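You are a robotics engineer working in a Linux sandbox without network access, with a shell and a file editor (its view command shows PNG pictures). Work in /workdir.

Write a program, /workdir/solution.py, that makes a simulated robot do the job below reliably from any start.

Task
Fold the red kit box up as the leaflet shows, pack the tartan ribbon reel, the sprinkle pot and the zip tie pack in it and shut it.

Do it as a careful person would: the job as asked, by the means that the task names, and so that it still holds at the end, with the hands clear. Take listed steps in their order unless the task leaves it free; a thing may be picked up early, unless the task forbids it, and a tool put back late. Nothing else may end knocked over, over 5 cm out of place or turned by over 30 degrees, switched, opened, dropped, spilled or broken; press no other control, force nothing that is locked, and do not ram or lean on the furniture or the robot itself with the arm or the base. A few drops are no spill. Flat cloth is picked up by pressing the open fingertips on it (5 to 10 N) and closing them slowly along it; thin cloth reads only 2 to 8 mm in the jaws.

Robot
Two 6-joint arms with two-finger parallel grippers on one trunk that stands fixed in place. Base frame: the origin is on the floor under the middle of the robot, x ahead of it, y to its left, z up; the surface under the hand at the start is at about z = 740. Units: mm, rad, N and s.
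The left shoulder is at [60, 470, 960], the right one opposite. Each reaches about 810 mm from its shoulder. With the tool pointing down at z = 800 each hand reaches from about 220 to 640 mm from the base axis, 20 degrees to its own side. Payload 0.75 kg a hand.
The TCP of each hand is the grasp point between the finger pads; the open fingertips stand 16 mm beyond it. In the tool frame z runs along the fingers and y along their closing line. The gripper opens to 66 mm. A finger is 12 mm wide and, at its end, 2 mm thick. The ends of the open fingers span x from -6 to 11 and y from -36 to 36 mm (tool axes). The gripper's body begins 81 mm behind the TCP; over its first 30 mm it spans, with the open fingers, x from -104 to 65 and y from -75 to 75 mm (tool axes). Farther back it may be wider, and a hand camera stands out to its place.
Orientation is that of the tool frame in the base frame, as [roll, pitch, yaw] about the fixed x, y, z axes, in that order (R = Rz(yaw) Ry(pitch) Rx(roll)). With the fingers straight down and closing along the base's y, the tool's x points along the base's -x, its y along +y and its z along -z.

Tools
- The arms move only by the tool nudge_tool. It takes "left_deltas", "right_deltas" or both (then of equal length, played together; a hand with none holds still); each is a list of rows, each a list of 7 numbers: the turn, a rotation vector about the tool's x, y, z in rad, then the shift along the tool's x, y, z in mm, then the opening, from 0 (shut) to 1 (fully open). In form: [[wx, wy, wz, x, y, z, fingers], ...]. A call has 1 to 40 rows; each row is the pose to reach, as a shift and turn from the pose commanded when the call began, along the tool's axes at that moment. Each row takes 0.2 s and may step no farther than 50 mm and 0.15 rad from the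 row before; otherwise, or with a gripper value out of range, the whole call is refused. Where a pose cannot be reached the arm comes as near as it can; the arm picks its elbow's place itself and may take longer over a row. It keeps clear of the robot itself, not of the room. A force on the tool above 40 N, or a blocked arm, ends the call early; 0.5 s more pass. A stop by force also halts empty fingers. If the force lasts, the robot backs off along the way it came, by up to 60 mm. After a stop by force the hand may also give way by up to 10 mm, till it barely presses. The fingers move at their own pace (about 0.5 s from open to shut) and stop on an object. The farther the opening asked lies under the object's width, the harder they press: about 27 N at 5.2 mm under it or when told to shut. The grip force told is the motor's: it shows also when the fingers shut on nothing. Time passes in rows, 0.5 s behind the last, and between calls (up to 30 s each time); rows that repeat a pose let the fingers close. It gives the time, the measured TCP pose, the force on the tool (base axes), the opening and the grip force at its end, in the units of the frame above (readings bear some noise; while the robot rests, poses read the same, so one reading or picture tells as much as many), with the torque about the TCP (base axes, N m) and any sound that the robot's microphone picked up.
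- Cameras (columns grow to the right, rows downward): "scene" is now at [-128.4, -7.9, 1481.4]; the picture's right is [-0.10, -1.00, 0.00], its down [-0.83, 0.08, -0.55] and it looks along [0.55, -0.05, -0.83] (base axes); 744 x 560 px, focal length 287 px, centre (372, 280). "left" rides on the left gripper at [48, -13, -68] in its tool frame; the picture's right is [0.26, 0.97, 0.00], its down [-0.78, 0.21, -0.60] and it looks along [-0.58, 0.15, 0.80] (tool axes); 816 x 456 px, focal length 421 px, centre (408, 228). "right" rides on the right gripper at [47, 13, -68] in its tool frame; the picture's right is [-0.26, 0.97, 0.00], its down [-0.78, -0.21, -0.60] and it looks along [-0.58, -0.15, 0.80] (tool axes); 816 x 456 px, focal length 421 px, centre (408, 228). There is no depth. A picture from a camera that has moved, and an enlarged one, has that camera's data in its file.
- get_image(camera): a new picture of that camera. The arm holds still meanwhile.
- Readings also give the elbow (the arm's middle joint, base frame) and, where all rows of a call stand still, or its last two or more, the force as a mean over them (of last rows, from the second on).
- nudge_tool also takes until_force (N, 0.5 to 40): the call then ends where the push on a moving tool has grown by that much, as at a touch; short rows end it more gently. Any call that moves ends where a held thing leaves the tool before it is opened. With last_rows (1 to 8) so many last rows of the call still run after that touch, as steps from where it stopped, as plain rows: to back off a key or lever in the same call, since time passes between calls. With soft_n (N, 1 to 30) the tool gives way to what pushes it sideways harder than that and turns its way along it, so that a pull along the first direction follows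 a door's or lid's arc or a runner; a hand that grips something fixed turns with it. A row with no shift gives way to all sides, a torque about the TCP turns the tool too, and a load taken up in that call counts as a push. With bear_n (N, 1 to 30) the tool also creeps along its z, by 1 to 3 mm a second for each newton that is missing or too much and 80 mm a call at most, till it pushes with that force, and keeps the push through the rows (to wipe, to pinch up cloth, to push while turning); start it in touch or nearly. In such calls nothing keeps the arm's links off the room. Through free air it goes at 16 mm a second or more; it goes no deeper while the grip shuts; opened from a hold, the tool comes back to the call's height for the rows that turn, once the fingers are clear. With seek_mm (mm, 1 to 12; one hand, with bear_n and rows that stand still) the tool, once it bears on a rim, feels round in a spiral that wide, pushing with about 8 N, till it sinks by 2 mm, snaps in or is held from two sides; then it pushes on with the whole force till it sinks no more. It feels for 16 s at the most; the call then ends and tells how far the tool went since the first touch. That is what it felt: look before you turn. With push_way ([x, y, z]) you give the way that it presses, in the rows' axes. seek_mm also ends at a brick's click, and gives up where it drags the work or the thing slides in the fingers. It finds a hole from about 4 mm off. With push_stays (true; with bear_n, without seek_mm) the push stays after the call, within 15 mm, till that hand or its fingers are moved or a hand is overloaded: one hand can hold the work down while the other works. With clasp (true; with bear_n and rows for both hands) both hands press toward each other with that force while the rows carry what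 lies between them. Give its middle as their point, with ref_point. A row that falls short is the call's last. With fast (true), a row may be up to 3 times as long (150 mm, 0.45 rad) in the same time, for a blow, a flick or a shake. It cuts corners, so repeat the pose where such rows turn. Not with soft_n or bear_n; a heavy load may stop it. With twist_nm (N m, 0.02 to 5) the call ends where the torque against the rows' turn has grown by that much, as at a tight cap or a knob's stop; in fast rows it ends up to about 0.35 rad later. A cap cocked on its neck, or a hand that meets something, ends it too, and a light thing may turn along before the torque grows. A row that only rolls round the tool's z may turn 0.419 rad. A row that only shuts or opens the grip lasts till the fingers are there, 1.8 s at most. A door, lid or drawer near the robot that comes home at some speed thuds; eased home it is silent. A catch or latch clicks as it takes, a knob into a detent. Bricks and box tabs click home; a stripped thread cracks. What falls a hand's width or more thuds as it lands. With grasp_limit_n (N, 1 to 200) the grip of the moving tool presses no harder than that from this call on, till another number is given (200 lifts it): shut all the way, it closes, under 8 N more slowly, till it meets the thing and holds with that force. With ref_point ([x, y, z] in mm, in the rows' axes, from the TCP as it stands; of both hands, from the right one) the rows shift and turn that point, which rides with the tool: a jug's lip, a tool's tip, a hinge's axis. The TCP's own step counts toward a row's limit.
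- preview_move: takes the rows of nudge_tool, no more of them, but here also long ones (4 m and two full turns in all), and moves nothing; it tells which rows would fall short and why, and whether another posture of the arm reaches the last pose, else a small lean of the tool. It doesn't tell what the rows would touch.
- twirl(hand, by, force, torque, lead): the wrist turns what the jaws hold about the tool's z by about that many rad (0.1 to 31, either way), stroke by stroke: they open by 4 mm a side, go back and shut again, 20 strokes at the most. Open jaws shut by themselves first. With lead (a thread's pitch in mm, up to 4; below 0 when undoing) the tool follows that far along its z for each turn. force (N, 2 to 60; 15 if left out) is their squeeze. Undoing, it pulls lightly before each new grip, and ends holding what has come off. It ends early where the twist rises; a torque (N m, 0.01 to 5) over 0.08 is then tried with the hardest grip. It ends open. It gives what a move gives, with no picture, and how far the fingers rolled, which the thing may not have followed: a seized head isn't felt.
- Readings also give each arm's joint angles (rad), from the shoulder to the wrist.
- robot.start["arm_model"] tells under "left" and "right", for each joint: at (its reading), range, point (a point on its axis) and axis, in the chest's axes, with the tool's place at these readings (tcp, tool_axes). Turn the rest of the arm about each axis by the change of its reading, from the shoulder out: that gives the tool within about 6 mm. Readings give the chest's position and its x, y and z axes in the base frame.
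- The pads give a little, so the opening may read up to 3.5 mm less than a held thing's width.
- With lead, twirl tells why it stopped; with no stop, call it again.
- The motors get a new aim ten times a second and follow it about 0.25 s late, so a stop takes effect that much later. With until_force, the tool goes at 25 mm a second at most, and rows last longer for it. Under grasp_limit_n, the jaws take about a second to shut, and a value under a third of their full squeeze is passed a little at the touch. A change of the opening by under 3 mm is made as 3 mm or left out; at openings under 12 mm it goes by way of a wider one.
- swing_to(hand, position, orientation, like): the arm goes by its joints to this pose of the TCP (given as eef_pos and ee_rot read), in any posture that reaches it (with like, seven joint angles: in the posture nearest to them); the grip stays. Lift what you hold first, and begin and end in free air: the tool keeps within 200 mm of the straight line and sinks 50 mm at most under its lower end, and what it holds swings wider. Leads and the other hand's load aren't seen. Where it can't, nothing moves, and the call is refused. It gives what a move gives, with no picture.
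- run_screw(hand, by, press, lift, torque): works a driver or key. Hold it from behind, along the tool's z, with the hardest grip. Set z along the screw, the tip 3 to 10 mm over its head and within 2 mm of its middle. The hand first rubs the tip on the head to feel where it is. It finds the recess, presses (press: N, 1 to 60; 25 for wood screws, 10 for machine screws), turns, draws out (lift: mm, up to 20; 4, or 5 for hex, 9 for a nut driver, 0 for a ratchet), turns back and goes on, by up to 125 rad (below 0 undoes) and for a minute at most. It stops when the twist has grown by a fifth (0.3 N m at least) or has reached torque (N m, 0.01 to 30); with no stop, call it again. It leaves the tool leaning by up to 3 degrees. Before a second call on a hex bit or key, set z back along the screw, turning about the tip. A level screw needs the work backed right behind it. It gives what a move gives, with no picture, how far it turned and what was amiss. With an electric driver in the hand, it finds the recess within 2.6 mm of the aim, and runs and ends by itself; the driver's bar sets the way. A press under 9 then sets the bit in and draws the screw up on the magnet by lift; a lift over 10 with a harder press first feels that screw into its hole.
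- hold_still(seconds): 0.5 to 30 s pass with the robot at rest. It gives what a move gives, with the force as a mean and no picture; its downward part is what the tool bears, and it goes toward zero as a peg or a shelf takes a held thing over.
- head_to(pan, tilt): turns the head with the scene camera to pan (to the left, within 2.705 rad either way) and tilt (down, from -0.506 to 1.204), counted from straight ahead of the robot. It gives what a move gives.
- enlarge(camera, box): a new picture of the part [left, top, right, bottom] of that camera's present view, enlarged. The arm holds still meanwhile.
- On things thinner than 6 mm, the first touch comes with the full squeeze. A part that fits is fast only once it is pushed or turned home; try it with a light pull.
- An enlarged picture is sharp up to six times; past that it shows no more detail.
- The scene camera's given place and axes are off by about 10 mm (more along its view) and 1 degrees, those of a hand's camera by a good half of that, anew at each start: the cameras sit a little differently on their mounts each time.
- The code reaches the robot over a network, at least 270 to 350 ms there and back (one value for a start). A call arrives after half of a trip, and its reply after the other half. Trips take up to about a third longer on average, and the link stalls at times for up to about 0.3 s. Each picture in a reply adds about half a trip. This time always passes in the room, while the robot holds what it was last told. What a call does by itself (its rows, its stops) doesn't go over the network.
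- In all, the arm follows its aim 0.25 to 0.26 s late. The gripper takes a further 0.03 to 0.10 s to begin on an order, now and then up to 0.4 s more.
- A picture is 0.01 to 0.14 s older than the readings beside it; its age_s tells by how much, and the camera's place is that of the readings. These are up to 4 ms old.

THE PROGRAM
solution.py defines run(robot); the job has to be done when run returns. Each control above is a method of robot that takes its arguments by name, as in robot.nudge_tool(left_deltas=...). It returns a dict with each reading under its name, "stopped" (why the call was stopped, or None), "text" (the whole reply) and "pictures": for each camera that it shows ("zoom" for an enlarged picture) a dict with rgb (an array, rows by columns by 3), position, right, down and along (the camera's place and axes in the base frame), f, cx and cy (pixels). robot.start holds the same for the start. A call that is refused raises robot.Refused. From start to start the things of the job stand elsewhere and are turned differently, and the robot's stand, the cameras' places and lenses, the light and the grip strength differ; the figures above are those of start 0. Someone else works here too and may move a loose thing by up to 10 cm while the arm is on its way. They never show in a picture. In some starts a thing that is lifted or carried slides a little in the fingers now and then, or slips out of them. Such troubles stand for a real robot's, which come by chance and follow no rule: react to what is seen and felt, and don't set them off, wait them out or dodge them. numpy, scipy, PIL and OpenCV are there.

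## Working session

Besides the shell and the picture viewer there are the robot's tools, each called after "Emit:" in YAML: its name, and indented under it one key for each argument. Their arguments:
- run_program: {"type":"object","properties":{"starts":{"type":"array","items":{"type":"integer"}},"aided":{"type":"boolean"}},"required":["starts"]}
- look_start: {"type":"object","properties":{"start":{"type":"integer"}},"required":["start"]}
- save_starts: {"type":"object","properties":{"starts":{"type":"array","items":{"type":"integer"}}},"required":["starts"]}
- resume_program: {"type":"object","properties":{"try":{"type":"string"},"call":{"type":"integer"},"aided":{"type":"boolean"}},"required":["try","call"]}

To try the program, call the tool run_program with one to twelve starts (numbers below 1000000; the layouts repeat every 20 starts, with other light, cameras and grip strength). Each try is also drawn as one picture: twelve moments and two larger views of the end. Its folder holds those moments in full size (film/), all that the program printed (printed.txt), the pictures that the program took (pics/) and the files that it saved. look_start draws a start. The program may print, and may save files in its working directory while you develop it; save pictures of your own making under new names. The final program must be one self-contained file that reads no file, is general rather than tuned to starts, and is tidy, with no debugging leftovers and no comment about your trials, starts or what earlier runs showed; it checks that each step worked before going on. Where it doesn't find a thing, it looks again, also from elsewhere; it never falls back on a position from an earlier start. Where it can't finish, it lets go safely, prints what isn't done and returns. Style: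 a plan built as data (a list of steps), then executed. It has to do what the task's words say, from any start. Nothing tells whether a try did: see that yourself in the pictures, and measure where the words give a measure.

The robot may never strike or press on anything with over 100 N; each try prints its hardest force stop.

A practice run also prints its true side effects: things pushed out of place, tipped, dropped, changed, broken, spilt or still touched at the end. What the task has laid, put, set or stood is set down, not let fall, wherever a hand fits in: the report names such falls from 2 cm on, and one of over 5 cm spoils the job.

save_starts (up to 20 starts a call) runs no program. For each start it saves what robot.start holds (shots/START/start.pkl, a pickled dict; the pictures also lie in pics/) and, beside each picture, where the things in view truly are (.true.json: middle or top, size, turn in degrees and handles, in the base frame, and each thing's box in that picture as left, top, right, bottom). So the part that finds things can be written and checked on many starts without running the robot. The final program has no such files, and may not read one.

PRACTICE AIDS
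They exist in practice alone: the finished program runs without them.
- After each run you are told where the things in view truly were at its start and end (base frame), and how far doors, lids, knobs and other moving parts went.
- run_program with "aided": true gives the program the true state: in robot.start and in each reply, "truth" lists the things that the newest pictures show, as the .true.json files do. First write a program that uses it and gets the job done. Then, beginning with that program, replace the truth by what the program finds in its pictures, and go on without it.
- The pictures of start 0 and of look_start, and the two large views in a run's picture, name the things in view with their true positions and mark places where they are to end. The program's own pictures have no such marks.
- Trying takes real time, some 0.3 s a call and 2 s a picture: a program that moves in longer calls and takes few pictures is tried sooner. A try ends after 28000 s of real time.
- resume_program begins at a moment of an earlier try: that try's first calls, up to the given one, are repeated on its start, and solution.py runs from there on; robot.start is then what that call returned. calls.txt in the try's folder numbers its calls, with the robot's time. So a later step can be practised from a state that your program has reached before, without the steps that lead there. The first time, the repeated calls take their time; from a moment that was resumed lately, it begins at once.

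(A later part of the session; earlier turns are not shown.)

```bash
cd /workdir && cat src/a_base.py src/c_box.py src/f_rig.py
```

```text
"""Folds the red kit box as its leaflet shows, packs the three trims in it and shuts it.

The box is followed in the scene camera as a jointed model, and the flat blank serves as
the target on which cameras and arms are calibrated. One hand holds the box down while
the other folds. Card springs back, so each crease is bent past its angle and then looked
at again. PLAN, at the end of the file, lists the steps.

Lengths are in mm and forces in N; creases and leans are in degrees, joints in rad.
"""
import re
from collections import namedtuple
from functools import partial
from itertools import product

import cv2
import numpy as np
from scipy.optimize import least_squares
from scipy.spatial.transform import Rotation

TABLE = 740.0
X, Y, UP = np.eye(3)
NOTHING = np.zeros(3)
DOWN = np.diag([-1.0, 1.0, -1.0])


class Stuck(Exception):
    """A step cannot go on the way it was planned."""


# ---------------------------------------------------------------------------- geometry

def sin(degrees):
    return np.sin(np.radians(degrees))


def cos(degrees):
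    return np.cos(np.radians(degrees))


def tan(degrees):
    return np.tan(np.radians(degrees))


def norm(v):
    return np.linalg.norm(v, axis=-1)


def unit(v):
    v = np.asarray(v, float)
    return v / (norm(v)[..., None] + 1e-12)


def cross(a, b):
    return np.array([a[1] * b[2] - a[2] * b[1], a[2] * b[0] - a[0] * b[2],
                     a[0] * b[1] - a[1] * b[0]])


def spin(axis, angle):
    """Rotation about a unit axis by an angle in rad."""
    x, y, z = axis
    K = np.array([[0, -z, y], [z, 0, -x], [-y, x, 0]])
    return np.eye(3) + np.sin(angle) * K + (1 - np.cos(angle)) * K @ K


def turn(axis, degrees):
    return spin(axis, np.radians(degrees))


def rotvec(R):
    return Rotation.from_matrix(R).as_rotvec()


def frame(z, y):
    """Orientation with the given z axis and a y axis as near as can be to the given one."""
    z = unit(z)
    y = unit(y - z * (z @ y))
    return np.array([cross(y, z), y, z]).T


def pose(R, p):
    T = np.eye(4)
    T[:3, :3], T[:3, 3] = R, p
    return T


def on_table(x, y, yaw):
    return pose(turn(UP, yaw), (x, y, TABLE))


def heading(T):
    return np.degrees(np.arctan2(T[1, 0], T[0, 0]))


def twist(x):
    """Pose from a rotation vector and a shift."""
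    return pose(spin(unit(x[:3]), norm(x[:3])), x[3:6])


def inv(T):
    return pose(T[:3, :3].T, -T[:3, :3].T @ T[:3, 3])


def apply(T, points):
    return np.asarray(points, float) @ T[:3, :3].T + T[:3, 3]


def shifted(T, by):
    return pose(T[:3, :3], T[:3, 3] + by)


def between(A, B, t):
    step = twist(np.r_[rotvec(A[:3, :3].T @ B[:3, :3]) * t, NOTHING])
    return shifted(A @ step, (B[:3, 3] - A[:3, 3]) * t)


def count_steps(A, B, length, angle):
    """How many steps of at most this length and angle (rad) lead from pose A to pose B."""
    need = max(norm(B[:3, 3] - A[:3, 3]) / length, norm(rotvec(A[:3, :3].T @ B[:3, :3])) / angle)
    return max(1, int(np.ceil(need - 1e-6)))


def line(A, B, length, angle):
    n = count_steps(A, B, length, angle)
    return [between(A, B, k / n) for k in range(1, n + 1)]


def block_distance(points, low, high):
    """Signed distance of points from an axis-aligned block."""
    d = np.maximum(np.asarray(low) - points, points - np.asarray(high))
    return norm(np.maximum(d, 0)) + np.minimum(d.max(-1), 0)


# ---------------------------------------------------------------------------- the box
# The box frame has its origin under the middle of the base, y toward the lid and x toward
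# the right side. Panels are given as they lie in the flat blank; 0 degrees is flat.

CARD = 3.0
Panel = namedtuple('Panel', 'parent hinge way outline')


def box_panels():
    def across(parent, y, way, half):
        return Panel(parent, (0, y, CARD / 2), way * Y, half + [(-a, b) for a, b in half[::-1]])

    panels = {
        'base': across(None, 0, 0, [(96.4, -101.7), (96.4, 101.7)]),
        'front wall': across('base', -101.7, -1, [(97.5, -152.6), (97.5, -101.7)]),
        'wall top': across('front wall', -152.6, -1, [(93, -159.5), (93, -152.6)]),
        'inner wall': across('wall top', -159.5, -1, [
            (35, -207.5), (37, -210.5), (69, -210.5), (71, -207.5), (90.3, -207.5), (93, -159.5)]),
        'back wall': across('base', 101.7, 1, [(96, 101.7), (96, 152.7)]),
        'lid': across('back wall', 152.7, 1, [(92, 152.7), (92, 346)]),
        'flap': across('lid', 346, 1, [(86.5, 346), (75.5, 389)])}
    for side, s in (('right', 1), ('left', -1)):
        for name, parent, hinge, way, outline in (
                ('side', 'base', (96.4, 0), s * X,
                 [(96.4, -98.3), (146.6, -98.3), (146.6, 98.3), (96.4, 98.3)]),
                ('front ear', f'{side} side', (121, -98.3), -Y,
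                 [(99.4, -157.3), (134.5, -157.3), (144.3, -138), (144.3, -98.3), (99.4, -98.3)]),
                ('back ear', f'{side} side', (121, 98.3), Y,
                 [(99.4, 98.3), (144.5, 98.3), (144.5, 137), (135, 156.3), (99.4, 156.3)]),
                ('wing', 'lid', (92, 250), s * X,
                 [(92, 158.5), (100, 160), (109, 166), (117.5, 176), (126, 189.5), (134.5, 206),
                  (134.5, 322.5), (92, 338.5)])):
            panels[f'{side} {name}'] = Panel(parent, (s * hinge[0], hinge[1], CARD / 2), way,
                                             [(s * x, y) for x, y in outline][::s])
    return panels


PANELS = box_panels()
NAMES = list(PANELS)
HINGES = NAMES[1:]
FLAT = dict.fromkeys(HINGES, 0.0)
CORNERS = {name: np.c_[p.outline, np.zeros(len(p.outline))] for name, p in PANELS.items()}
ROLL = ('front wall', 'wall top', 'inner wall')
BACK = ('back wall', 'lid', 'flap')
WINGS = ('right wing', 'left wing')


def carries(hinge, name):
    """Whether a panel moves with a hinge."""
    return name == hinge or name is not None and carries(hinge, PANELS[name].parent)


def family(hinge):
    return [name for name in NAMES if carries(hinge, name)]


CARRIED = np.array([[carries(hinge, name) for hinge in HINGES] for name in NAMES])


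def place(name, angles):
    """Pose of a panel in the box frame; creases that are not given lie flat."""
    return np.eye(4) if name == 'base' else place(PANELS[name].parent, angles) @ bend(name, angles)


def bend(name, angles):
    panel = PANELS[name]
    R = turn(cross(panel.way, UP), angles.get(name, 0))
    return pose(R, panel.hinge - R @ panel.hinge)


def places(angles):
    """Poses of all panels, in the order of NAMES."""
    found = {'base': np.eye(4)}
    for name in HINGES:
        found[name] = found[PANELS[name].parent] @ bend(name, angles)
    return np.array(list(found.values()))


def rim_samples(spacing):
    """Points along every outline: panel, point, direction, and whether the edge is a cut."""
    rows = []
    for k, name in enumerate(NAMES):
        creases = [p for n, p in PANELS.items() if name in (n, p.parent) and p.parent]
        for a, b in zip(CORNERS[name], np.roll(CORNERS[name], -1, 0)):
            cut = not any(abs((a - p.hinge) @ p.way) + abs((b - p.hinge) @ p.way) < 1
                          for p in creases)
            n = int(norm(b - a) / spacing + .3)
            rows += [(k, a + (b - a) * (i + .5) / n, unit(b - a), cut) for i in range(n)]
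    return [np.array(column) for column in zip(*rows)]


def hull_planes():
    """For each panel, lines (a, b, c) that all have a x + b y + c < 0 inside it."""
    planes = np.tile([0, 0, -1.0], (len(NAMES), 8, 1))
    for k, name in enumerate(NAMES):
        hull = cv2.convexHull(np.float32(PANELS[name].outline))[:, 0]
        out = unit((np.roll(hull, -1, 0) - hull)[:, ::-1] * (1, -1))
        planes[k, :len(hull)] = np.c_[out, -(out * hull).sum(1)]
    return planes


HULLS = hull_planes()


OUTLINE = rim_samples(18.0)


def box_points(B, angles):
    """Points along all edges of the box when it stands at B."""
    F = (B @ places(angles))[OUTLINE[0]]
    return np.einsum('nij,nj->ni', F[:, :3, :3], OUTLINE[1]) + F[:, :3, 3]


# ---------------------------------------------------------------------------- the robot at work

class Moved(Stuck):
    """The box is not where the step expected it."""


def read_pose(reply, hand):
    R = Rotation.from_euler('xyz', reply[f'{hand}_ee_rot']).as_matrix()
    return pose(R, reply[f'{hand}_eef_pos'])


class Arm:
    """What an arm is aiming at, and what is known of its errors."""

    def __init__(self, hand, start):
        self.hand, self.command = hand, read_pose(start, hand)
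        self.q, self.gap, self.push = ik(hand, self.command), FULL_GAP, NOTHING
        self.way, self.trim, self.offsets = np.zeros((3, 6))
        self.tool = np.eye(4)
        self.mount = self.told_mount = inv(self.command) @ camera_pose(start['pictures'][hand])

    def goal(self):
        return fk(self.hand, self.q + self.offsets) @ self.tool

    def solve(self, T):
        """The joint readings at which the tool is truly at T."""
        q = ik(self.hand, T @ inv(self.tool))
        if margin(q) < 0.03:
            raise Stuck(f'the {self.hand} hand does not reach')
        return q - self.offsets

    def aim(self, q, push):
        """The pose to command so that the soft joints come to q while the hand pushes."""
        self.way = np.clip(self.way + (q - self.q) / 0.0015, -1, 1)
        self.q, self.push = q, push
        load = weight_torques(self.hand, q)
        friction = self.way * (BAND + BAND_PER_LOAD * np.abs(load))
        spring = jacobian(self.hand, q)[:3].T @ push / STIFFNESS
        return fk(self.hand, q + self.trim - SAG * load + friction + spring)

    def spheres(self):
        return arm_spheres(self.hand, self.q + self.offsets, self.gap)


class Job:
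    """The robot, and all that is known of the box and the things around it."""

    def __init__(self, robot):
        self.robot, self.reply = robot, robot.start
        self.arms = {hand: Arm(hand, robot.start) for hand in SIGN}
        self.scene, self.scene_mount = View(robot.start['pictures']['scene']), np.eye(4)
        self.box, self.angles, self.calibrated = None, dict(FLAT), False
        self.things, self.items, self.packed = {'platform': PLATFORM}, {}, {}
        self.clicks, self.attempt = 0, 0

    def call(self, name, **arguments):
        try:
            reply = getattr(self.robot, name)(**arguments)
        except self.robot.Refused as refusal:
            raise Stuck(f'{name} was refused: {refusal}')
        self.clicks += sum(text.count('click') for text in re.findall('heard.*', reply['text']))
        if 't' in reply:
            self.reply = reply
        return reply

    def reading(self, hand, name):
        return self.reply[f'{hand}_{name}']

    def joints(self, hand):
        coarse = np.delete(self.reading(hand, 'joint angles'), 2)
        fine = ik(hand, read_pose(self.reply, hand), coarse)
        return coarse if fine is None else fine

    def where(self, hand):
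        """Where the tool truly is."""
        arm = self.arms[hand]
        return fk(hand, self.joints(hand) + arm.offsets) @ arm.tool

    def wait(self, seconds):
        self.call('hold_still', seconds=float(seconds))

    def swing(self, hand, T):
        """Moves through free air to an absolute pose, from which all later rows count."""
        arm = self.arms[hand]
        command = arm.aim(arm.solve(T), NOTHING)
        self.call('swing_to', hand=hand, position=command[:3, 3].tolist(),
                  orientation=Rotation.from_matrix(command[:3, :3]).as_euler('xyz').tolist(),
                  like=np.insert(arm.q, 2, 0).tolist())
        arm.command = command

    def play(self, paths, carrying=False, **options):
        """Takes hands along equally long paths of (true pose, opening, push)."""
        rows = []
        for points in zip(*paths.values()):
            moves = [(self.arms[h], self.arms[h].q, self.arms[h].solve(T), gap, push)
                     for h, (T, gap, push) in zip(paths, points)]
            parts = int(max(np.abs(new - old).max() for _, old, new, *_ in moves) / 0.125) + 1
            for t in np.arange(1, parts + 1) / parts:
                rows.append({arm.hand: (arm.aim(old + (new - old) * t, push), gap)
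                             for arm, old, new, gap, push in moves})
            for arm, *_, gap, _ in moves:
                arm.gap = gap
        for _ in range(6):
            rows = self.send(rows, options)
            if rows is None:
                return
            if carrying or 'left the tool' not in self.reply['text']:
                break
        for hand in paths:
            self.arms[hand].q, self.arms[hand].push = self.joints(hand), NOTHING
        raise Stuck(f'a move ended early ({self.reply["stopped"] or "out of reach"})')

    def send(self, rows, options):
        """Sends rows of commanded poses in calls of allowed size; gives those left after a stop."""
        while rows:
            last, sent = {hand: self.arms[hand].command for hand in rows[0]}, []
            deltas = {f'{hand}_deltas': [] for hand in last}
            while rows and len(sent) < 40:
                n = max(count_steps(last[h], T, 48, 0.145) for h, (T, _) in rows[0].items())
                sent.append(rows.pop(0) if n == 1 else
                            {h: (between(last[h], T, 1 / n), gap) for h, (T, gap) in rows[0].items()})
                for hand, (T, gap) in sent[-1].items():
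                    D, last[hand] = inv(self.arms[hand].command) @ T, T
                    row = np.r_[rotvec(D[:3, :3]), D[:3, 3], np.clip(gap / FULL_GAP, 0, 1)]
                    deltas[f'{hand}_deltas'].append(row.tolist())
            reply = self.call('nudge_tool', **deltas, **options)
            reset = 'is now the measured one' in reply['text']
            for hand in last:
                self.arms[hand].command = read_pose(reply, hand) if reset else last[hand]
            if reply['stopped'] or 'out of reach' in reply['text']:
                row = re.search(r'in row (\d+)', reply['text'])
                return sent[int(row.group(1)) - 1 if row else 0:] + rows
        return None

    def overview(self):
        self.scene = View(self.call('get_image', camera='scene')['pictures']['scene'])
        self.scene.camera = self.scene.camera @ self.scene_mount
        return self.scene

    def zoom(self, points, border):
        """An enlarged view from the scene camera that takes in the points."""
        pixels, size = self.scene.project(self.scene.camera, points), self.scene.size
        low, high = pixels.min(0) - border, pixels.max(0) + border
        half = np.clip(((high - low) / size).max(), 1 / 6, 1) * size / 2
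        middle = np.clip((low + high) / 2, half, size - half)
        box = np.round(np.r_[middle - half, middle + half]).astype(int).tolist()
        view = View(self.call('enlarge', camera='scene', box=box)['pictures']['zoom'])
        view.camera = view.camera @ self.scene_mount
        return view

    def hand_view(self, hand):
        view = View(self.call('get_image', camera=hand)['pictures'][hand], black=66)
        view.camera = self.where(hand) @ self.arms[hand].mount
        return view

    def look(self, guesses={}):
        """Finds the box and the guessed creases anew; gives the creases that could be seen."""
        states = [{**self.angles, **{name: span[k] for name, span in guesses.items()}}
                  for k in (0, 1)] + [self.angles]
        view = self.zoom(np.concatenate([box_points(self.box, state) for state in states]), 8)
        fit = follow(view, inv(self.box) @ view.camera, self.angles, guesses)
        if fit.share < 0.7:
            fits = [(fit, view)]
            yaws = heading(self.box) + np.arange(-48, 49, 4)
            for B in search(self.overview(), self.angles, self.box[:2, 3], yaws)[:2]:
                view = self.zoom(np.concatenate([box_points(B, state) for state in states]), 12)
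                fits.append((follow(view, inv(B) @ view.camera, self.angles, guesses), view))
            fit, view = max(fits, key=lambda pair: pair[0].share)
            if fit.share < 0.55:
                raise Stuck('the box is not to be seen')
        B = view.camera @ inv(fit.camera)
        self.box = on_table(B[0, 3], B[1, 3], heading(B))
        self.angles.update({name: fit.angles[name] for name in guesses if name in fit.seen})
        return fit.seen

    def check_box(self):
        """Follows a small shift of the box; a large one calls for a new plan."""
        before = self.box
        self.look()
        if count_steps(before, self.box, 14, 0.09) > 1:
            raise Moved('the box has moved')
```

```bash
cd /workdir && cat src/g_plan.py
```

```text
# ---------------------------------------------------------------------------- planning and moving
# A stroke is a list of keys in the box frame: a tool pose, the opening, the force to push
# with, the mm to go in a row and the rows to rest. A choice is one way to make a stroke.

Key = namedtuple('Key', 'T gap push step rest', defaults=(NOTHING, 6, 0))
Choice = namedtuple('Choice', 'cost hand keys tag spheres', defaults=(None,))
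ASIDE = {'left': pose(DOWN, (340, 260, 960)), 'right': pose(DOWN, (340, -380, 960))}
PARKED = {'left': pose(DOWN, (330, 480, 1000)), 'right': pose(DOWN, (330, -560, 1000))}


def key(R, point, touch, *rest, **named):
    """The key that has the tool's point touch at a point of the box frame."""
    return Key(pose(R, np.asarray(point, float) - R @ touch), *rest, **named)


def lifted(k, height, step=12):
    return k._replace(T=shifted(k.T, height * UP), push=NOTHING, step=step, rest=0)


def drawn_back(k, length, step=12):
    return k._replace(T=shifted(k.T, -length * k.T[:3, 2]), push=NOTHING, step=step, rest=0)


def low_corner(R):
    """The x of the fingertip's edge that is lowest at this orientation."""
    return TIP_X[0] if R[2, 0] > 0.02 else TIP_X[1] if R[2, 0] < -0.02 else tip()[0]


def leaning(lean, toward, flip):
    """The tool leaning back toward a bearing, with the jaws across the lean."""
    way = np.array([cos(toward), sin(toward), 0])
    return frame(-way * tan(lean) - UP, flip * cross(UP, way))


def bearing(B, hand, spot):
    """The direction of the hand's shoulder from a spot, in the box frame."""
    d = apply(inv(B), SHOULDER[hand])[:2] - spot
    return np.degrees(np.arctan2(d[1], d[0]))


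def strain(q):
    """How awkward a posture is; infinite where it is of no use."""
    if margin(q) < 0.1 or q[2] < 0.35 or q[4] < 0.25:
        return np.inf
    excess = ((1.2 - q[2]) / 0.35, (0.62 - q[2]) / 0.1, (0.55 - q[4]) / 0.2,
              (0.35 - margin(q)) / 0.2, (abs(q[3]) - 0.8) / 0.6)
    return sum(max(0, e) ** 2 for e in excess)


class Room:
    """What the hands keep clear of when the box stands at B, but for the things to touch."""

    def __init__(self, job, B, touch=(), least=4):
        self.B, self.least = B, least
        blocks = [b for name, b in {**job.things, **job.items}.items() if name not in touch]
        self.things = len(blocks)
        blocks += [block._replace(pose=B @ block.pose) for block in job.packed.values()]
        for name, F in zip(NAMES, places(job.angles)):
            corners = CORNERS[name]
            if name not in touch and apply(F, corners)[:, 2].max() > 6:
                blocks.append(Block(B @ F, corners.min(0), corners.max(0) + CARD * UP))
        self.poses, self.low, self.high = (np.array(column) for column in zip(*blocks))

    def distances(self, points):
        local = (points - self.poses[:, None, :3, 3]) @ self.poses[:, :3, :3]
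        return block_distance(local, self.low[:, None], self.high[:, None]).min(1)

    def box_gap(self, angles):
        return self.distances(box_points(self.B, angles))[:self.things].min()

    def hand_gap(self, hand, T, gap):
        points = apply(T, hand_points(hand, gap))
        return min(self.distances(points).min(), points[24:, 2].min() - TABLE)

    def rate(self, choice):
        """The choice with the cost of its postures added, or None if it cannot be made."""
        postures, cost, gap = [], 0, np.inf
        for k in choice.keys:
            q = ik(choice.hand, self.B @ k.T)
            cost = max(cost, strain(q))
            if cost == np.inf or postures and np.abs(q - postures[-1]).max() > 1.5:
                return None
            postures.append(q)
        some = [*zip(postures, choice.keys)][::-max(1, len(postures) // 8)]
        for k in choice.keys[:2] + [k for _, k in some]:
            gap = min(gap, self.hand_gap(choice.hand, self.B @ k.T, k.gap))
            if gap < self.least:
                return None
        return choice._replace(cost=choice.cost + cost + (max(0, 16 - gap) / 6) ** 2,
                               spheres=[(q, k.gap) for q, k in some])

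    def rank(self, choices, count=60):
        best = sorted(filter(None, map(self.rate, choices)), key=lambda c: c.cost)[:count]
        return [c._replace(spheres=np.concatenate([arm_spheres(c.hand, *s) for s in c.spheres]))
                for c in best]


def best_pair(first, second, mismatch=lambda a, b: 0):
    """The cheapest two choices that the two hands can make together: cost and the two."""
    best = (np.inf, None, None)
    for a, b in product(first, second):
        cost = a.cost + b.cost + mismatch(a.tag, b.tag)
        if a.hand != b.hand and cost < best[0]:
            gap = sphere_gap(a.spheres, b.spheres)
            cost += np.inf if gap < 6 else (max(0, 35 - gap) / 12) ** 2
            best = min(best, (cost, a, b), key=lambda option: option[0])
    return best


def route(job, hand, T, gap):
    """A free way to T, as the poses up and across, and those down."""
    room, other, start = Room(job, job.box), job.arms[OTHER[hand]].spheres(), job.arms[hand].goal()
    random = np.random.default_rng(job.attempt)
    detours = [[], [ASIDE[hand]], [PARKED[hand]]] + [
        [shifted(between(start, T, random.uniform()), random.uniform((-120, -150, 0), (60, 150, 160)))]
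        for _ in range(40)]

    def free(poses, least):
        return all(room.hand_gap(hand, P, gap) > least for P in poses)

    for clear, vias, height in product((14 if job.calibrated else 30, 5), detours,
                                       (810, 840, 870, 910, 960, 1020, 1080)):
        ends = [shifted(E, max(0, height - E[2, 3]) * UP) for E in (start, *vias, T)]
        postures = [ik(hand, E) for E in ends]
        if any(margin(q) < 0.06 or q[2] < 0.3 for q in postures):
            continue
        across = []
        for a, b in zip(postures, postures[1:]):
            n = max(np.abs(b - a).max() / 0.11, count_steps(fk(hand, a), fk(hand, b), 38, 0.125))
            across += list(np.linspace(a, b, int(n) + 2)[1:])
        up, down = line(start, ends[0], 25, 0.1), line(ends[-1], T, 22, 0.1)
        if (free((fk(hand, q) for q in across[:-1]), clear)
                and all(sphere_gap(arm_spheres(hand, q, gap), other) > 8 for q in across[:-1])
                and all(free(leg, min(clear, room.hand_gap(hand, E, gap)) - 5)
                        for leg, E in ((up, start), (down, T)))):
            return up + [fk(hand, q) for q in across], down
    raise Stuck(f'there is no free way for the {hand} hand')


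def go(job, hand, T, gap, check=None):
    """Takes a hand through free air to T; check is called before it comes down."""
    arm = job.arms[hand]
    if np.abs(arm.solve(T) - arm.q).max() < 0.06:
        return stroke(job, hand, [Key(inv(job.box) @ T, gap, step=8)])
    across, down = route(job, hand, T, max(gap, arm.gap))
    path = [(P, arm.gap if k < 2 else gap, NOTHING) for k, P in enumerate(across + down)]
    arm.trim = np.zeros(6)
    if check:
        job.play({hand: path[:len(across)]})
        check()
        path = path[len(across):]
    job.play({hand: path})


def reach(job, hand, keys, check=None):
    go(job, hand, job.box @ keys[0].T, keys[0].gap, check)


def strokes(job, keys, braced=False, **options):
    """Takes each hand through its keys, all in the same time.

    In a braced stroke of one hand, the other, which holds the box down, pushes against it.
    """
    paths = {}
    for hand in keys:
        arm = job.arms[hand]
        arm.trim, path = np.zeros(6), [(arm.goal(), arm.gap, arm.push)]
        for k in keys[hand]:
            (A, gap, push), T, force = path[-1], job.box @ k.T, job.box[:3, :3] @ k.push
            n = max(count_steps(A, T, k.step, k.step / 90), int(norm(force - push) / 6 + .99))
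            path += [(between(A, T, t), gap + (k.gap - gap) * t, push + (force - push) * t)
                     for t in np.minimum(np.arange(1, n + 1 + k.rest) / n, 1)]
        paths[hand] = path[1:]
        if braced:
            holder = job.arms[OTHER[hand]]
            paths[holder.hand] = [
                (holder.goal(), holder.gap, holder.push * UP - 0.6 * push * (X + Y))
                for *_, push in path[1:]]
    n = max(map(len, paths.values()))
    job.play({hand: [path[int(np.ceil((k + 1) * len(path) / n)) - 1] for k in range(n)]
              for hand, path in paths.items()}, **options)


def stroke(job, hand, keys, **options):
    strokes(job, {hand: keys}, **options)


def present(job, hand):
    """The key that a hand is at."""
    arm = job.arms[hand]
    return Key(inv(job.box) @ arm.goal(), arm.gap, job.box[:3, :3].T @ arm.push)


def shortfall(job, hand):
    """By how much the fingertips have fallen short of their goal, in the box frame."""
    goal, there = apply(job.arms[hand].goal(), tip()), apply(job.where(hand), tip())
    return job.box[:3, :3].T @ (goal - there)


def settle(job, hand, tolerance=2, tries=2):
    """Leans on the joints until the hand is where it is meant to be."""
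    arm = job.arms[hand]
    for _ in range(tries):
        if norm(shortfall(job, hand)) < tolerance:
            break
        arm.trim = np.clip(arm.trim + arm.q - job.joints(hand), -.05, .05)
        job.play({hand: [(arm.goal(), arm.gap, arm.push)] * 2})


def let_go(job, *hands):
    """Eases off whichever of the hands is pressing, and lifts it."""
    for hand in hands:
        if norm(job.arms[hand].push) > 0:
            k = present(job, hand)
            stroke(job, hand, [lifted(k, 0), lifted(k, 25)])


def park(job, *hands):
    let_go(job, *hands)
    for hand in sorted(hands, key=lambda h: -job.arms[h].goal()[2, 3]):
        if count_steps(job.arms[hand].goal(), PARKED[hand], 20, 0.2) > 1:
            go(job, hand, PARKED[hand], job.arms[hand].gap)


def back_off(job):
    """Frees both hands after a mishap and brings them to their parking places."""
    for hand, arm in job.arms.items():
        k = Key(inv(job.box) @ job.where(hand), FULL_GAP, rest=3)
        if job.where(hand)[2, 3] < 980:
            for keys in ([k, drawn_back(k, 45, 9)], [k, lifted(k, 45)], [k]):
                try:
                    stroke(job, hand, keys, grasp_limit_n=200)
                    break
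                except Stuck:
                    arm.q = job.joints(hand)
    for hand in SIGN:
        try:
            park(job, hand)
        except Stuck:
            job.arms[hand].q = job.joints(hand)
        job.swing(hand, PARKED[hand])


def measure(job, guesses):
    """Looks at creases, and takes the hands out of the view until the first can be seen."""
    idle = [hand for hand in SIGN if not job.arms[hand].push.any()]
    for hands in ((), idle[:1], idle, SIGN):
        park(job, *hands)
        try:
            if shows(job.look(guesses), guesses):
                return
        except Stuck:
            pass
    raise Stuck('the box cannot be made out')


# ---------------------------------------------------------------------------- holding and sliding

def press_keys(R, spot, gap, force, level=CARD):
    touch = (low_corner(R), 0, TIP_Z)
    return [key(R, (*spot, level + 19), touch, gap), key(R, (*spot, level + 1), touch, gap),
            key(R, (*spot, level), touch, gap, -force * UP)]


def holds(job, B, hands, spots):
    """The ways to hold the box down with open fingertips at one of the spots (x, y, force)."""
    room, found, lightest = Room(job, B), [], min(spot[2] for spot in spots)
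    for hand, (*spot, force) in product(hands, spots):
        found += room.rank([
            Choice((lean / 45) ** 2 + (force - lightest) / 3, hand,
                   press_keys(leaning(lean, bearing(B, hand, spot) + swing, flip), spot, 60, force),
                   spot)
            for lean, swing, flip in product((12, 24, 34, 44), (-45, -20, 0, 25), (1, -1))], 14)
    return sorted(found, key=lambda choice: choice.cost)


def make_way(job, choice):
    """Takes the other hand off if it stands where this choice needs room."""
    other = OTHER[choice.hand]
    let_go(job, *SIGN)
    if sphere_gap(job.arms[other].spheres(), choice.spheres) < 30:
        go(job, other, ASIDE[other], job.arms[other].gap)


def hold_down(job, hold):
    make_way(job, hold)
    reach(job, hold.hand, hold.keys, job.check_box)
    stroke(job, hold.hand, hold.keys[1:3])
    job.check_box()


def sliders(job, goal):
    """Where to press to slide the box: with one hand if it needn't turn, or else with both."""
    room, arrived, ranked = Room(job, job.box), Room(job, goal), []
    reaches = {'left': (-30, -65) + (-130, -180) * int(job.angles['front wall'] < 5),
               'right': (30, 65) + (130, 230) * int(job.angles['back wall'] < 5)}
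    turning = abs(heading(inv(job.box) @ goal)) > 0.1
    for hand, ys in reaches.items():
        choices = []
        for spot, lean, swing, flip in product(product((-55, 0, 55), ys), (8, 20, 28, 36, 44),
                                               (-45, -20, 0, 30), (1, -1)):
            R = leaning(lean, bearing(job.box, hand, spot) + swing, flip)
            cost = (lean / 30) ** 2 + (-abs(spot[1]) if turning else np.hypot(*spot)) / 150
            choices.append(Choice(cost, hand, press_keys(R, spot, 0, 11), spot))
        ranked.append(room.rank(filter(None, map(arrived.rate, choices)), 40))
    if turning:
        return list(filter(None, best_pair(*ranked)[1:]))
    return sorted(ranked[0] + ranked[1], key=lambda choice: choice.cost)[:1]


def slide(job, goal, choices):
    """Slides the box over the table under the fingertips."""
    hands, start = [choice.hand for choice in choices], job.box
    make_way(job, choices[0])
    park(job, *(hand for hand in SIGN if hand not in hands))
    for choice in choices:
        reach(job, choice.hand, choice.keys, job.check_box if choice is choices[-1] else None)
    strokes(job, {choice.hand: choice.keys[1:] for choice in choices})
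    for _ in range(3):
        if len(hands) == 1:
            goal = pose(job.box[:3, :3], goal[:3, 3])
        way = line(np.eye(4), inv(job.box) @ goal, 25, 0.1)
        grips = {hand: present(job, hand) for hand in hands}
        if not all(Room(job, goal, NAMES, 0).rate(Choice(0, hand, [k], None))
                   for hand, k in grips.items()):
            break
        strokes(job, {hand: [k._replace(T=M @ k.T, step=12) for M in way]
                      for hand, k in grips.items()})
        job.box = goal
        job.look()
        if count_steps(job.box, goal, 4, 0.02) == 1 or count_steps(job.box, start, 4, 0.02) == 1:
            break
    eased = {hand: k._replace(T=shifted(k.T, -shortfall(job, hand) * (1, 1, 0)))
             for hand in hands for k in [present(job, hand)]}
    strokes(job, {hand: [k._replace(push=k.push / 2), lifted(k, 0), lifted(k, 25)]
                  for hand, k in eased.items()})


def arrange(job, home, planner, later={}, ease=1.5, enough=9):
    """Gives the planner's choices, after sliding the box near home if that serves them.

    later holds crease angles that also need room; ease is what it is worth not to slide.
    With each try the box may come closer to the things around it.
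    """
    def remoteness(B):
        turned = heading(B) % 360 - 180
        return (((B[0, 3] - home[0]) / 28) ** 2 + ((B[1, 3] - home[1]) / 70) ** 2
                + (turned / 7) ** 2)

    def clearance(B):
        room = Room(job, B)
        return min(room.box_gap(job.angles), room.box_gap({**job.angles, **later}))

    def better_place(yaws):
        best, effort, goal, tried = plan[0] + remoteness(job.box) - ease, plan[0], None, 0
        grid = product(home[0] + np.arange(-90, 31, 15), home[1] + np.arange(-180, 31, 12), yaws)
        for B in sorted((on_table(*spot) for spot in grid), key=remoteness):
            if effort < enough and remoteness(B) + effort > best or tried > 24 and best < np.inf:
                break
            if remoteness(B) < best and clearance(B) > least + 4:
                there, tried = planner(B)[0], tried + 1
                cost = there + remoteness(B) + max(0, 14 - clearance(B)) / 3
                if cost < best:
                    best, effort, goal = cost, there, B
        return goal

    least = max(1 - 4 * job.attempt, -10)
    for _ in range(2):
        plan = planner(job.box) if clearance(job.box) > least else (np.inf,)
        now = heading(job.box) % 360
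        for yaws in ([now if abs(now - yaw) < 2 else yaw for yaw in range(150, 201, 10)], [now]):
            goal = better_place(yaws)
            choices = goal is not None and sliders(job, goal)
            if choices:
                slide(job, goal, choices)
                plan = planner(job.box)
            if choices or goal is None:
                break
        if plan[0] < np.inf:
            return plan[1:]
    raise Stuck('the hands find no postures for it')


def askew(offset):
    """The cost of pushing along a line that misses the holding hand by this much."""
    return (offset / 20) ** 2 if abs(offset) < 45 else np.inf


def with_holder(job, work, touch, hands, spots, mismatch=lambda a, b: 0, least=4):
    """A planner for a stroke of one hand while the other holds the box down."""
    def planner(B):
        ranked = Room(job, B, touch, least).rank(work(B) if callable(work) else work)
        helpers = [hand for hand in hands if any(choice.hand != hand for choice in ranked)]
        return best_pair(ranked, holds(job, B, helpers, spots), mismatch)
    return planner
```

```bash
cd /workdir && cat src/i_walls.py src/z_run.py
```

```text
# ---------------------------------------------------------------------------- sides and ears
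# A flat panel offers nothing to grip. One finger's inner face is pressed against its edge
# and lifts it by friction; the crease keeps enough of that bend for the tip to get under.

OVERBEND = {'side': (164, 168), 'ear': (147, 156), 'wing': (166, 172), 'flap': (105, 125)}


def overbend(job, name):
    """How far to bend a crease so that it springs back to its angle; farther with each try."""
    first, most = OVERBEND[name.split()[-1]]
    return min(first + 5 * job.attempt, most)


def scooper(u, lean, flip, tilt=4.5):
    """Makes keys for the finger whose inner face pushes an edge that points along u."""
    R = frame(-u * tan(tilt) - cross(UP, u) * tan(lean) - UP, flip * u)

    def make(p, push=NOTHING, step=6, gap=62, rest=0):
        touch = (low_corner(R), flip * gap / 2, TIP_Z)
        return key(R, (p[0], p[1], max(p[2], -1)), touch, gap, push, step, rest)
    return make


def arc(u, angle):
    return cos(angle) * u + sin(angle) * UP


def crack_keys(make, hinge, u, length, force):
    """Lifts a flat panel by the friction at its edge."""
    edge = hinge + length * u - 2.5 * UP
    keys = [make(edge + 7 * u + 32 * UP), make(edge + 7 * u, -3 * UP, 5, rest=1),
            make(edge, -force / 2 * u - 3 * UP, 2), make(edge, -force * u - 2 * UP, 2)]
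    for a, step in ((75 / length, 0.5), (300 / length, 2.3),
                    *product((7, 13, 19, 25, 32), [length / 22])):
        out, normal = arc(u, a), arc(u, a + 90)
        push = min(1, a / 13) * 230 / length * normal - force * (1 - a / 120) * out
        keys.append(make(hinge + length * out - 2.3 * normal, push, step))
    return keys


def behind(F, edge, u, depth, tilt=4.5):
    """Where a fingertip bears a panel (pose F, lying along u when flat), and its way to push."""
    out, normal = F[:3, :3] @ u, F[:3, 2]
    if out @ u < sin(tilt + 1):
        return apply(F, edge) - depth * out, normal
    return apply(F, edge) - depth * arc(u, 89 - tilt), arc(u, 184.5 - tilt)


def side_strokes(side, y, later, lean, flip, now=0, top=164, force=18):
    """The strokes that crack a side's crease, leave its edge, bend it over, press, come back.

    On the side next to the robot the hand leans over with the card as it presses.
    """
    u, name = SIGN[side] * X, f'{side} side'
    make, edge = scooper(u, SIGN[side] * lean, flip), 146.6 * u + later * Y

    def at(a):
        return behind(place(name, {name: a}), edge, u, 11)

    def pushing(a, push, tilt=0):
        point, way = at(a)
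        tilted = scooper(u, SIGN[side] * lean, flip, 4.5 + tilt * (side == 'right'))
        return tilted(point, push * way, 5, 62 - a / 6)

    crack = crack_keys(make, 96.4 * u + y * Y + CARD / 2 * UP, u, 50.2, force)
    leave = [crack[-1]._replace(push=crack[-1].push / 4), crack[0]._replace(step=8)]
    if now < 25:
        over = [make(edge + 7 * u + 30 * UP), make(edge + 7 * u - UP, -2 * UP, 5, rest=1),
                make(edge - UP, -8 * u - UP, 3)]
    else:
        over = [make(at(now)[0] + 10 * u + z * UP, gap=44) for z in (36, 0)]
    over += [pushing(*stage) for stage in (
        (20, 9), (30, 8), (45, 7), (60, 6), (75, 6), (90, 6), (105, 7), (120, 8), (135, 8, 2),
        (156, 5, 10)) if stage[0] > now]
    press = [pushing(top, 8 + 5 * k, 12 + 2.5 * k)._replace(rest=2) for k in range(4)]
    back = [make(point, step=10, gap=40) for point in
            (at(125)[0], at(100)[0], at(78)[0], 116 * u + later * Y + 66 * UP)]
    return crack, leave, over, press, back


def fold_side(job, side):
    name, ys = f'{side} side', (-80, -40, 0, 40, 80)
    now, top = job.angles[name], overbend(job, name)
    ways = {(hand, tag): side_strokes(side, *tag, now, top)
            for hand, y, on, lean, flip in product(SIGN, ys, (0, 45, 90), (0, 4, 8), (1, -1))
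            for tag in [(y, np.clip(y + on * SIGN[hand], -85, 85), lean * SIGN[hand], flip)]}

    def work(B):
        room = Room(job, B, family(name), 2)
        for (hand, tag), (crack, leave, over, press, back) in ways.items():
            alone = room.rate(Choice((tag[2] / 3) ** 2 + abs(tag[1] - tag[0]) / 60, hand,
                                     [press[0], press[-1], *back], tag))
            if alone:
                yield alone._replace(keys=(crack + leave) * int(now <= 3) + over)

    spots = list(product(SIGN[side] * np.array((-45, -15, 15)), (-120, *ys), [21]))
    planner = with_holder(job, work, family(name), SIGN, spots,
                          lambda tag, spot: askew(tag[0] - spot[1]), least=2)
    work, hold = arrange(job, (384 + 14 * SIGN[side], -90), planner, {name: 90})
    hold_down(job, hold)
    for force in (18, 20, 22, 24) * int(now <= 3):
        crack, leave = side_strokes(side, *work.tag, force=force)[:2]
        reach(job, work.hand, crack)
        stroke(job, work.hand, crack[1:], braced=True)
        borne = job.reading(work.hand, 'grasp_force') > 0.8
        stroke(job, work.hand, leave, braced=True)
        job.look()
        if borne:
            break
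    over, press, back = ways[work.hand, work.tag][2:]
    reach(job, work.hand, over)
    stroke(job, work.hand, over[1:], braced=True)
    let_go(job, hold.hand)
    go(job, hold.hand, ASIDE[hold.hand], hold.keys[0].gap)
    for k in press:
        if norm(job.reading(work.hand, 'wrist_force')) > 33:
            job.wait(20)
            continue
        stroke(job, work.hand, [k])
        if shortfall(job, work.hand)[2] > -3:
            break
    job.wait(12)
    stroke(job, work.hand, back)
    job.angles.update(zip(family(name), (90, -30, -30)))


def ear_keys(side, end, back, leans, yaws, flip, now, top):
    """Pushes an ear round, low down, while the tool leans back toward a bearing and turns along.

    leans and yaws give the tool's first and last.
    """
    s, e = SIGN[side], 1 if end == 'back' else -1

    def way(a):
        return np.array([-s * sin(a), e * cos(a), 0])

    def at(a, z, step=7, rest=0):
        yaw = np.interp(a, (10, 120), yaws)
        toward = -tan(np.interp(a, (-40, 80), leans)) * np.array([cos(back), sin(back), 0])
        lag, normal = max(a, 0) - yaw, way(max(a, 0) + 90)
        clear = 0.14 + (0.38 if flip * s * e * lag > 0 else 0.23) * abs(sin(lag))
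        R = frame(toward + normal * max(0, clear - toward @ normal) - UP, -flip * way(yaw + 90))
        point = (s * 96.4, e * 98.3, z + 12) + 42 * way(a) - 3 * way(a + 90)
        return key(R, point, tip(58, flip), 58, step=step, rest=rest)

    keys = [at(now - 20, 56), at(now - 20, 5)]
    keys += [at(a, np.interp(a, (50, top), (5, -3))) for a in np.linspace(now, top, 10)]
    return keys + [at(top, -4, rest=20), at(120, -6), at(95, -8), at(66, -8), at(66, 56, 12)]


def fold_ear(job, side, end):
    name, s, e = f'{side} {end} ear', SIGN[side], 1 if end == 'back' else -1

    def work(B):
        for hand, yaws, leans, flip in product(
                SIGN, product((0, 20), (60, 75, 88)),
                ((0, 0), (20, 20), (8, 27), (14, 35), (18, 41), (35, 35)), (1, -1)):
            keys = ear_keys(side, end, bearing(B, hand, (96 * s, 98 * e)), leans, yaws, flip,
                            job.angles[name], overbend(job, name))
            cost = abs(yaws[1] - 75) / 30 + (leans[1] / 25) ** 2 + (leans[0] != leans[1]) / 2
            yield Choice(cost, hand, keys, None)

    levers = {(x, y): np.hypot(x - 96 * s, y - 98 * e)
              for x, y in product((-50, 0, 50), (-130, -55, 0, 55))}
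    spots = [(*spot, max(7, lever / 10 - 12)) for spot, lever in levers.items() if lever > 110]
    planner = with_holder(job, work, (name, f'{side} side'), SIGN, spots)
    work, hold = arrange(job, (370, -90), planner, ease=3)
    hold_down(job, hold)
    reach(job, work.hand, work.keys)
    stroke(job, work.hand, work.keys[1:])


# ---------------------------------------------------------------------------- the rolled front wall

FRONT = ROLL + ('right front ear', 'left front ear')
BASE_SPOTS = list(product((0, 20, 45), (30, 65), [15]))


def rolled(angles):
    return place('inner wall', dict(zip(ROLL, angles)))


def front_strokes(x, lean, flip, tilts, force=11):
    """The strokes that come up to the inner wall's edge, pry it up and push the front panels over.

    The tool's tilt falls from the first of tilts to the second while prying, so that the elbow
    does the lifting; the shoulder of a stretched arm is too weak for it.
    """
    end, make = 210.5 if 35 < abs(x) < 71 else 207.5, scooper(-Y, lean, flip, tilts[0])

    def at(angles, depth, push, step):
        tilt = np.interp(sum(angles), (0, 44, 96), tilts)
        point, way = behind(rolled(angles), (x, -end, 0), -Y, depth + end - 207.5, tilt)
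        return scooper(-Y, lean, flip, tilt)(point, push * way + min(push, 1.5) * UP, step)

    come = [make((x, -end - 9, 40)), make((x, -end - 9, -1), -3 * UP, 6, rest=1),
            make((x, -end, -1), force * (0.9 * Y - 0.25 * UP), 2)]
    pry = [at(angles, depth, force, 3) for angles, depth in (
        ((2, 1, 1), 1), ((4, 4, 3), 1), ((7, 7, 5), 2), ((12, 11, 7), 3), ((22, 14, 8), 4))]
    over = [at(*stage) for stage in (
        ((40, 24, 10), 8, 5, 7), ((56, 30, 10), 12, 4, 7), ((68, 36, 10), 14, 4, 7),
        ((45, 26, 6), 14, 0, 12), ((26, 20, 2), 14, 0, 12), ((12, 14, 0), 14, 0, 12))]
    return come, pry, over + [make((x, -end - 12, 50), step=12)]


def scoop_front(job, tag):
    """Between the keys of the prying, the force on the jaws tells how hard the finger bears."""
    (come, pry, over), force = front_strokes(*tag), 11
    reach(job, 'left', come)
    stroke(job, 'left', come[1:], braced=True)
    for n in range(len(pry)):
        borne = 2 * job.reading('left', 'grasp_force')
        force = force + np.clip(0.7 * (12 - borne), -3, 3 - n) if borne > 4 else 5
        k, lag = front_strokes(*tag, force)[1][n], max(0, shortfall(job, 'left')[2])
        stroke(job, 'left', [k._replace(T=shifted(k.T, lag * UP))], braced=True)
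    stroke(job, 'left', over, braced=True)


def front_is_up(job):
    return job.angles['front wall'] + job.angles['wall top'] > 20


def raise_front(job):
    work = [Choice((lean / 4) ** 2 + (x / 60) ** 2 + tilts[2] / 30, 'left',
                   sum(front_strokes(x, lean, flip, tilts), []), (x, lean, flip, tilts))
            for x, lean, flip, tilts in product((-20, 0, 20, 53), (0, 4, 8), (1, -1),
                                                ((22, 14, 22), (30, 20, 36)))]
    planner = with_holder(job, work, FRONT, ['right'], [(x, y, 19) for x, y, _ in BASE_SPOTS],
                          lambda tag, spot: askew(tag[0] - spot[0]))
    work, hold = arrange(job, (350, -90), planner)
    hold_down(job, hold)
    for _ in range(3):
        scoop_front(job, work.tag)
        job.look({'front wall': (0, 45), 'wall top': (0, 24)})
        if front_is_up(job):
            break


def jaws(outer, inner, tilt, flip, push=NOTHING, step=5):
    """The key with the fingertips at two points and the tool tilted about the line between."""
    y = unit(np.subtract(inner, outer))
    R = turn(y, tilt) @ frame(y * y[2] - UP, flip * y)
    return key(R, np.add(outer, inner) / 2, tip(), norm(np.subtract(inner, outer)), push, step)


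def tuck_keys(x, tilt, flip, sprung):
    """One finger stands the front wall up; the other rolls the inner wall over and down.

    It first presses close behind the wall top, so that this crease is bent before the next.
    """
    def astride(inner, lean, gap, push=NOTHING, step=6):
        return jaws(inner - gap * arc(Y, lean), inner, tilt, flip, push, step)

    stages = [((25, 30, 0), 30, 38, 30, 2), ((45, 38, 0), 32, 45, 54, 2),
              ((65, 42, 2), 36, 45, 54, 2), ((83, 46, 4), 36, 45, 54, 2),
              ((89, 56, 8), 26, 38, 38, 4), ((89, 72, 10), 17, 30, 29, 8),
              ((89, 90, 14), 14, 22, 24, 12), ((89, 90, 28), 24, 14, 31, 7),
              ((89, 88, 44), 32, 5, 34, 6)]
    if sprung:
        keys, stages = [astride(np.array([x, -104, z]), 40, 62) for z in (120, 78)], stages[3:]
    else:
        keys = [astride(np.array([x, *p]), 24, 0.5, step=9) for p in ((-205, 80), (-200, 34))]
    for angles, down, lean, gap, force in stages:
        F = rolled(angles)
        push = force * unit(F[:3, 2] - UP) + 3 * Y * (force > 4)
        keys.append(astride(apply(F, (x, -159.5 - down, 0)), lean, gap, push))
    for y, z, force in ((-68, 22, 4), (-68, 3, 2), (-80, 3, 0), (-92, 3, 0)):
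        keys.append(jaws((x, -105, z + 2), (x, y, z), tilt, flip, -force * UP, 4))
    return keys + [keys[-1]._replace(gap=0, rest=5)]


def roll_is_down(job):
    return job.angles['front wall'] > 82 and job.angles['wall top'] > 60


def roll_down(job, keys):
    """Rolls the inner wall down, pinches it home and eases off so that its tabs can sink."""
    reach(job, 'left', keys)
    stroke(job, 'left', keys[1:])
    pinch = keys[-1]
    for squeeze in (5, 3, 2):
        stroke(job, 'left', [pinch._replace(rest=9)], grasp_limit_n=squeeze)
    stroke(job, 'left', [pinch._replace(gap=60, rest=4)])
    stroke(job, 'left', [lifted(pinch._replace(gap=60), 72)], grasp_limit_n=200)
    job.angles.update(zip(ROLL, (90, 82, 98)))
    job.look()


def click_home(job, hold):
    """Presses on the wall top, harder and harder, until the tabs have clicked."""
    work = [Choice((lean / 10) ** 2 + (x / 40) ** 2, 'left',
                   press_keys(leaning(lean, -90, flip), (x, -96.5), 30, 14, 54), None)
            for x, lean, flip in product((0, 30), (0, 12, 24), (1, -1))]
    work = best_pair(Room(job, job.box, FRONT).rank(work), [hold])[1]
    if work is None:
        raise Stuck('the hand finds no posture for pressing the tabs')
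    reach(job, 'left', work.keys)
    stroke(job, 'left', work.keys[1:2])
    before = job.clicks
    for force in (14, 20, 26):
        if job.clicks < before + 2:
            stroke(job, 'left', [work.keys[2]._replace(push=-force * UP, rest=3)])
    let_go(job, 'left')


def tuck_front(job):
    sprung = sum(job.angles[name] for name in ROLL) > 100
    work = [Choice((x / 20) ** 2 + (tilt / 12) ** 2, 'left', tuck_keys(x, tilt, flip, sprung), x)
            for x, tilt, flip in product((0, 20), (0, 12, -12, 22, -22), (1, -1))]
    work, hold = arrange(job, (360, -90), with_holder(job, work, FRONT, ['right'], BASE_SPOTS))
    hold_down(job, hold)
    if not roll_is_down(job):
        roll_down(job, work.keys)
    click_home(job, hold)
# ---------------------------------------------------------------------------- the plan
# A step says what it is to do, how, how to look at what came of it, when it is done, and
# which earlier steps a failed try may undo.

Step = namedtuple('Step', 'text act look done undoes', defaults=((),))
TRIES = 5


def creases(guesses):
    return partial(measure, guesses=guesses)


def folding(name, act, low, high, least, others={}):
    """A crease is done at its least angle, or a degree under that for each try made."""
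    return Step(f'fold the {name}', act, creases({name: (low, high), **others}),
                lambda job: job.angles[name] >= least - job.attempt)


def packing(name):
    return Step(f'pack the {name}', partial(pack, name=name), partial(find_item, name=name),
                lambda job: name in job.packed)


def make_plan(job):
    """The steps in the leaflet's order; first comes the side for which the blank lies better."""
    sides = ('right', 'left') if job.box[0, 3] > 385 else ('left', 'right')
    standing = {'lid': (-15, 50), 'back wall': (10, 55)}
    lid_folds = [*(folding(f'{side} wing', partial(fold_wing, side=side), 0, 110, 92,
                           {**standing, 'flap': (-40, 60)}) for side in ('right', 'left')),
                 folding('flap', fold_flap, -40, 85, 35, standing)]
    return [
        *(folding(f'{side} side', partial(fold_side, side=side), 0, 112, 92,
                  dict.fromkeys(family(f'{side} side')[1:], (-70, 10))) for side in sides),
        *(folding(f'{side} {end} ear', partial(fold_ear, side=side, end=end), -60, 110, 79,
                  {f'{side} side': (70, 104)}) for side in sides[::-1] for end in ('back', 'front')),
        Step('raise the front wall', raise_front,
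             creases({'front wall': (0, 45), 'wall top': (0, 24)}), front_is_up),
        Step('tuck the inner wall in', tuck_front,
             creases({'front wall': (0, 96), 'wall top': (0, 96), 'inner wall': (0, 112)}),
             lambda job: job.clicks > 1 and roll_is_down(job)),
        Step('lift the lid off the table', lift_lid, creases({'lid': (0, 12), 'back wall': (0, 12)}),
             lambda job: flap_edge(job)[2] > 8),
        Step('raise the back wall', raise_back, creases({'back wall': (0, 50), 'lid': (0, 40)}),
             lambda job: job.angles['back wall'] + job.angles['lid'] > 35),
        *lid_folds,
        *map(packing, ITEMS),
        Step('shut the lid', shut_lid, look_at_lid, lid_is_shut, lid_folds)]


PREPARATION = [Step('find the blank', calibrate, lambda job: None, lambda job: job.calibrated)]


def attempt(job, step):
    """Makes one try at a step and looks at what came of it; says whether that could be seen."""
    try:
        try:
            step.act(job)
        except Moved:
            let_go(job, *SIGN)
        except Stuck as trouble:
            print(f'Trying to {step.text}: {trouble}.')
            back_off(job)
        step.look(job)
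        return True
    except Stuck as trouble:
        print(f'After trying to {step.text}: {trouble}.')
        return False


def execute(job, steps):
    """Carries the steps out in their order; gives those that are left undone."""
    for k, step in enumerate(steps):
        seen, tries, job.attempt = True, 0, 0
        while not (seen and step.done(job)):
            if tries == TRIES:
                return steps[k:]
            if tries:
                execute(job, step.undoes)
            job.attempt = tries
            seen = attempt(job, step)
            job.attempt = tries = tries + 1
    return []


def run(robot):
    job = Job(robot)
    undone = execute(job, PREPARATION) or execute(job, make_plan(job))
    if undone:
        try:
            back_off(job)
        except Stuck as trouble:
            print(f'Parking the hands: {trouble}.')
        print('Not done: ' + '; '.join(step.text for step in undone)
              + ('.' if job.calibrated else '; and so all of the job.'))
```

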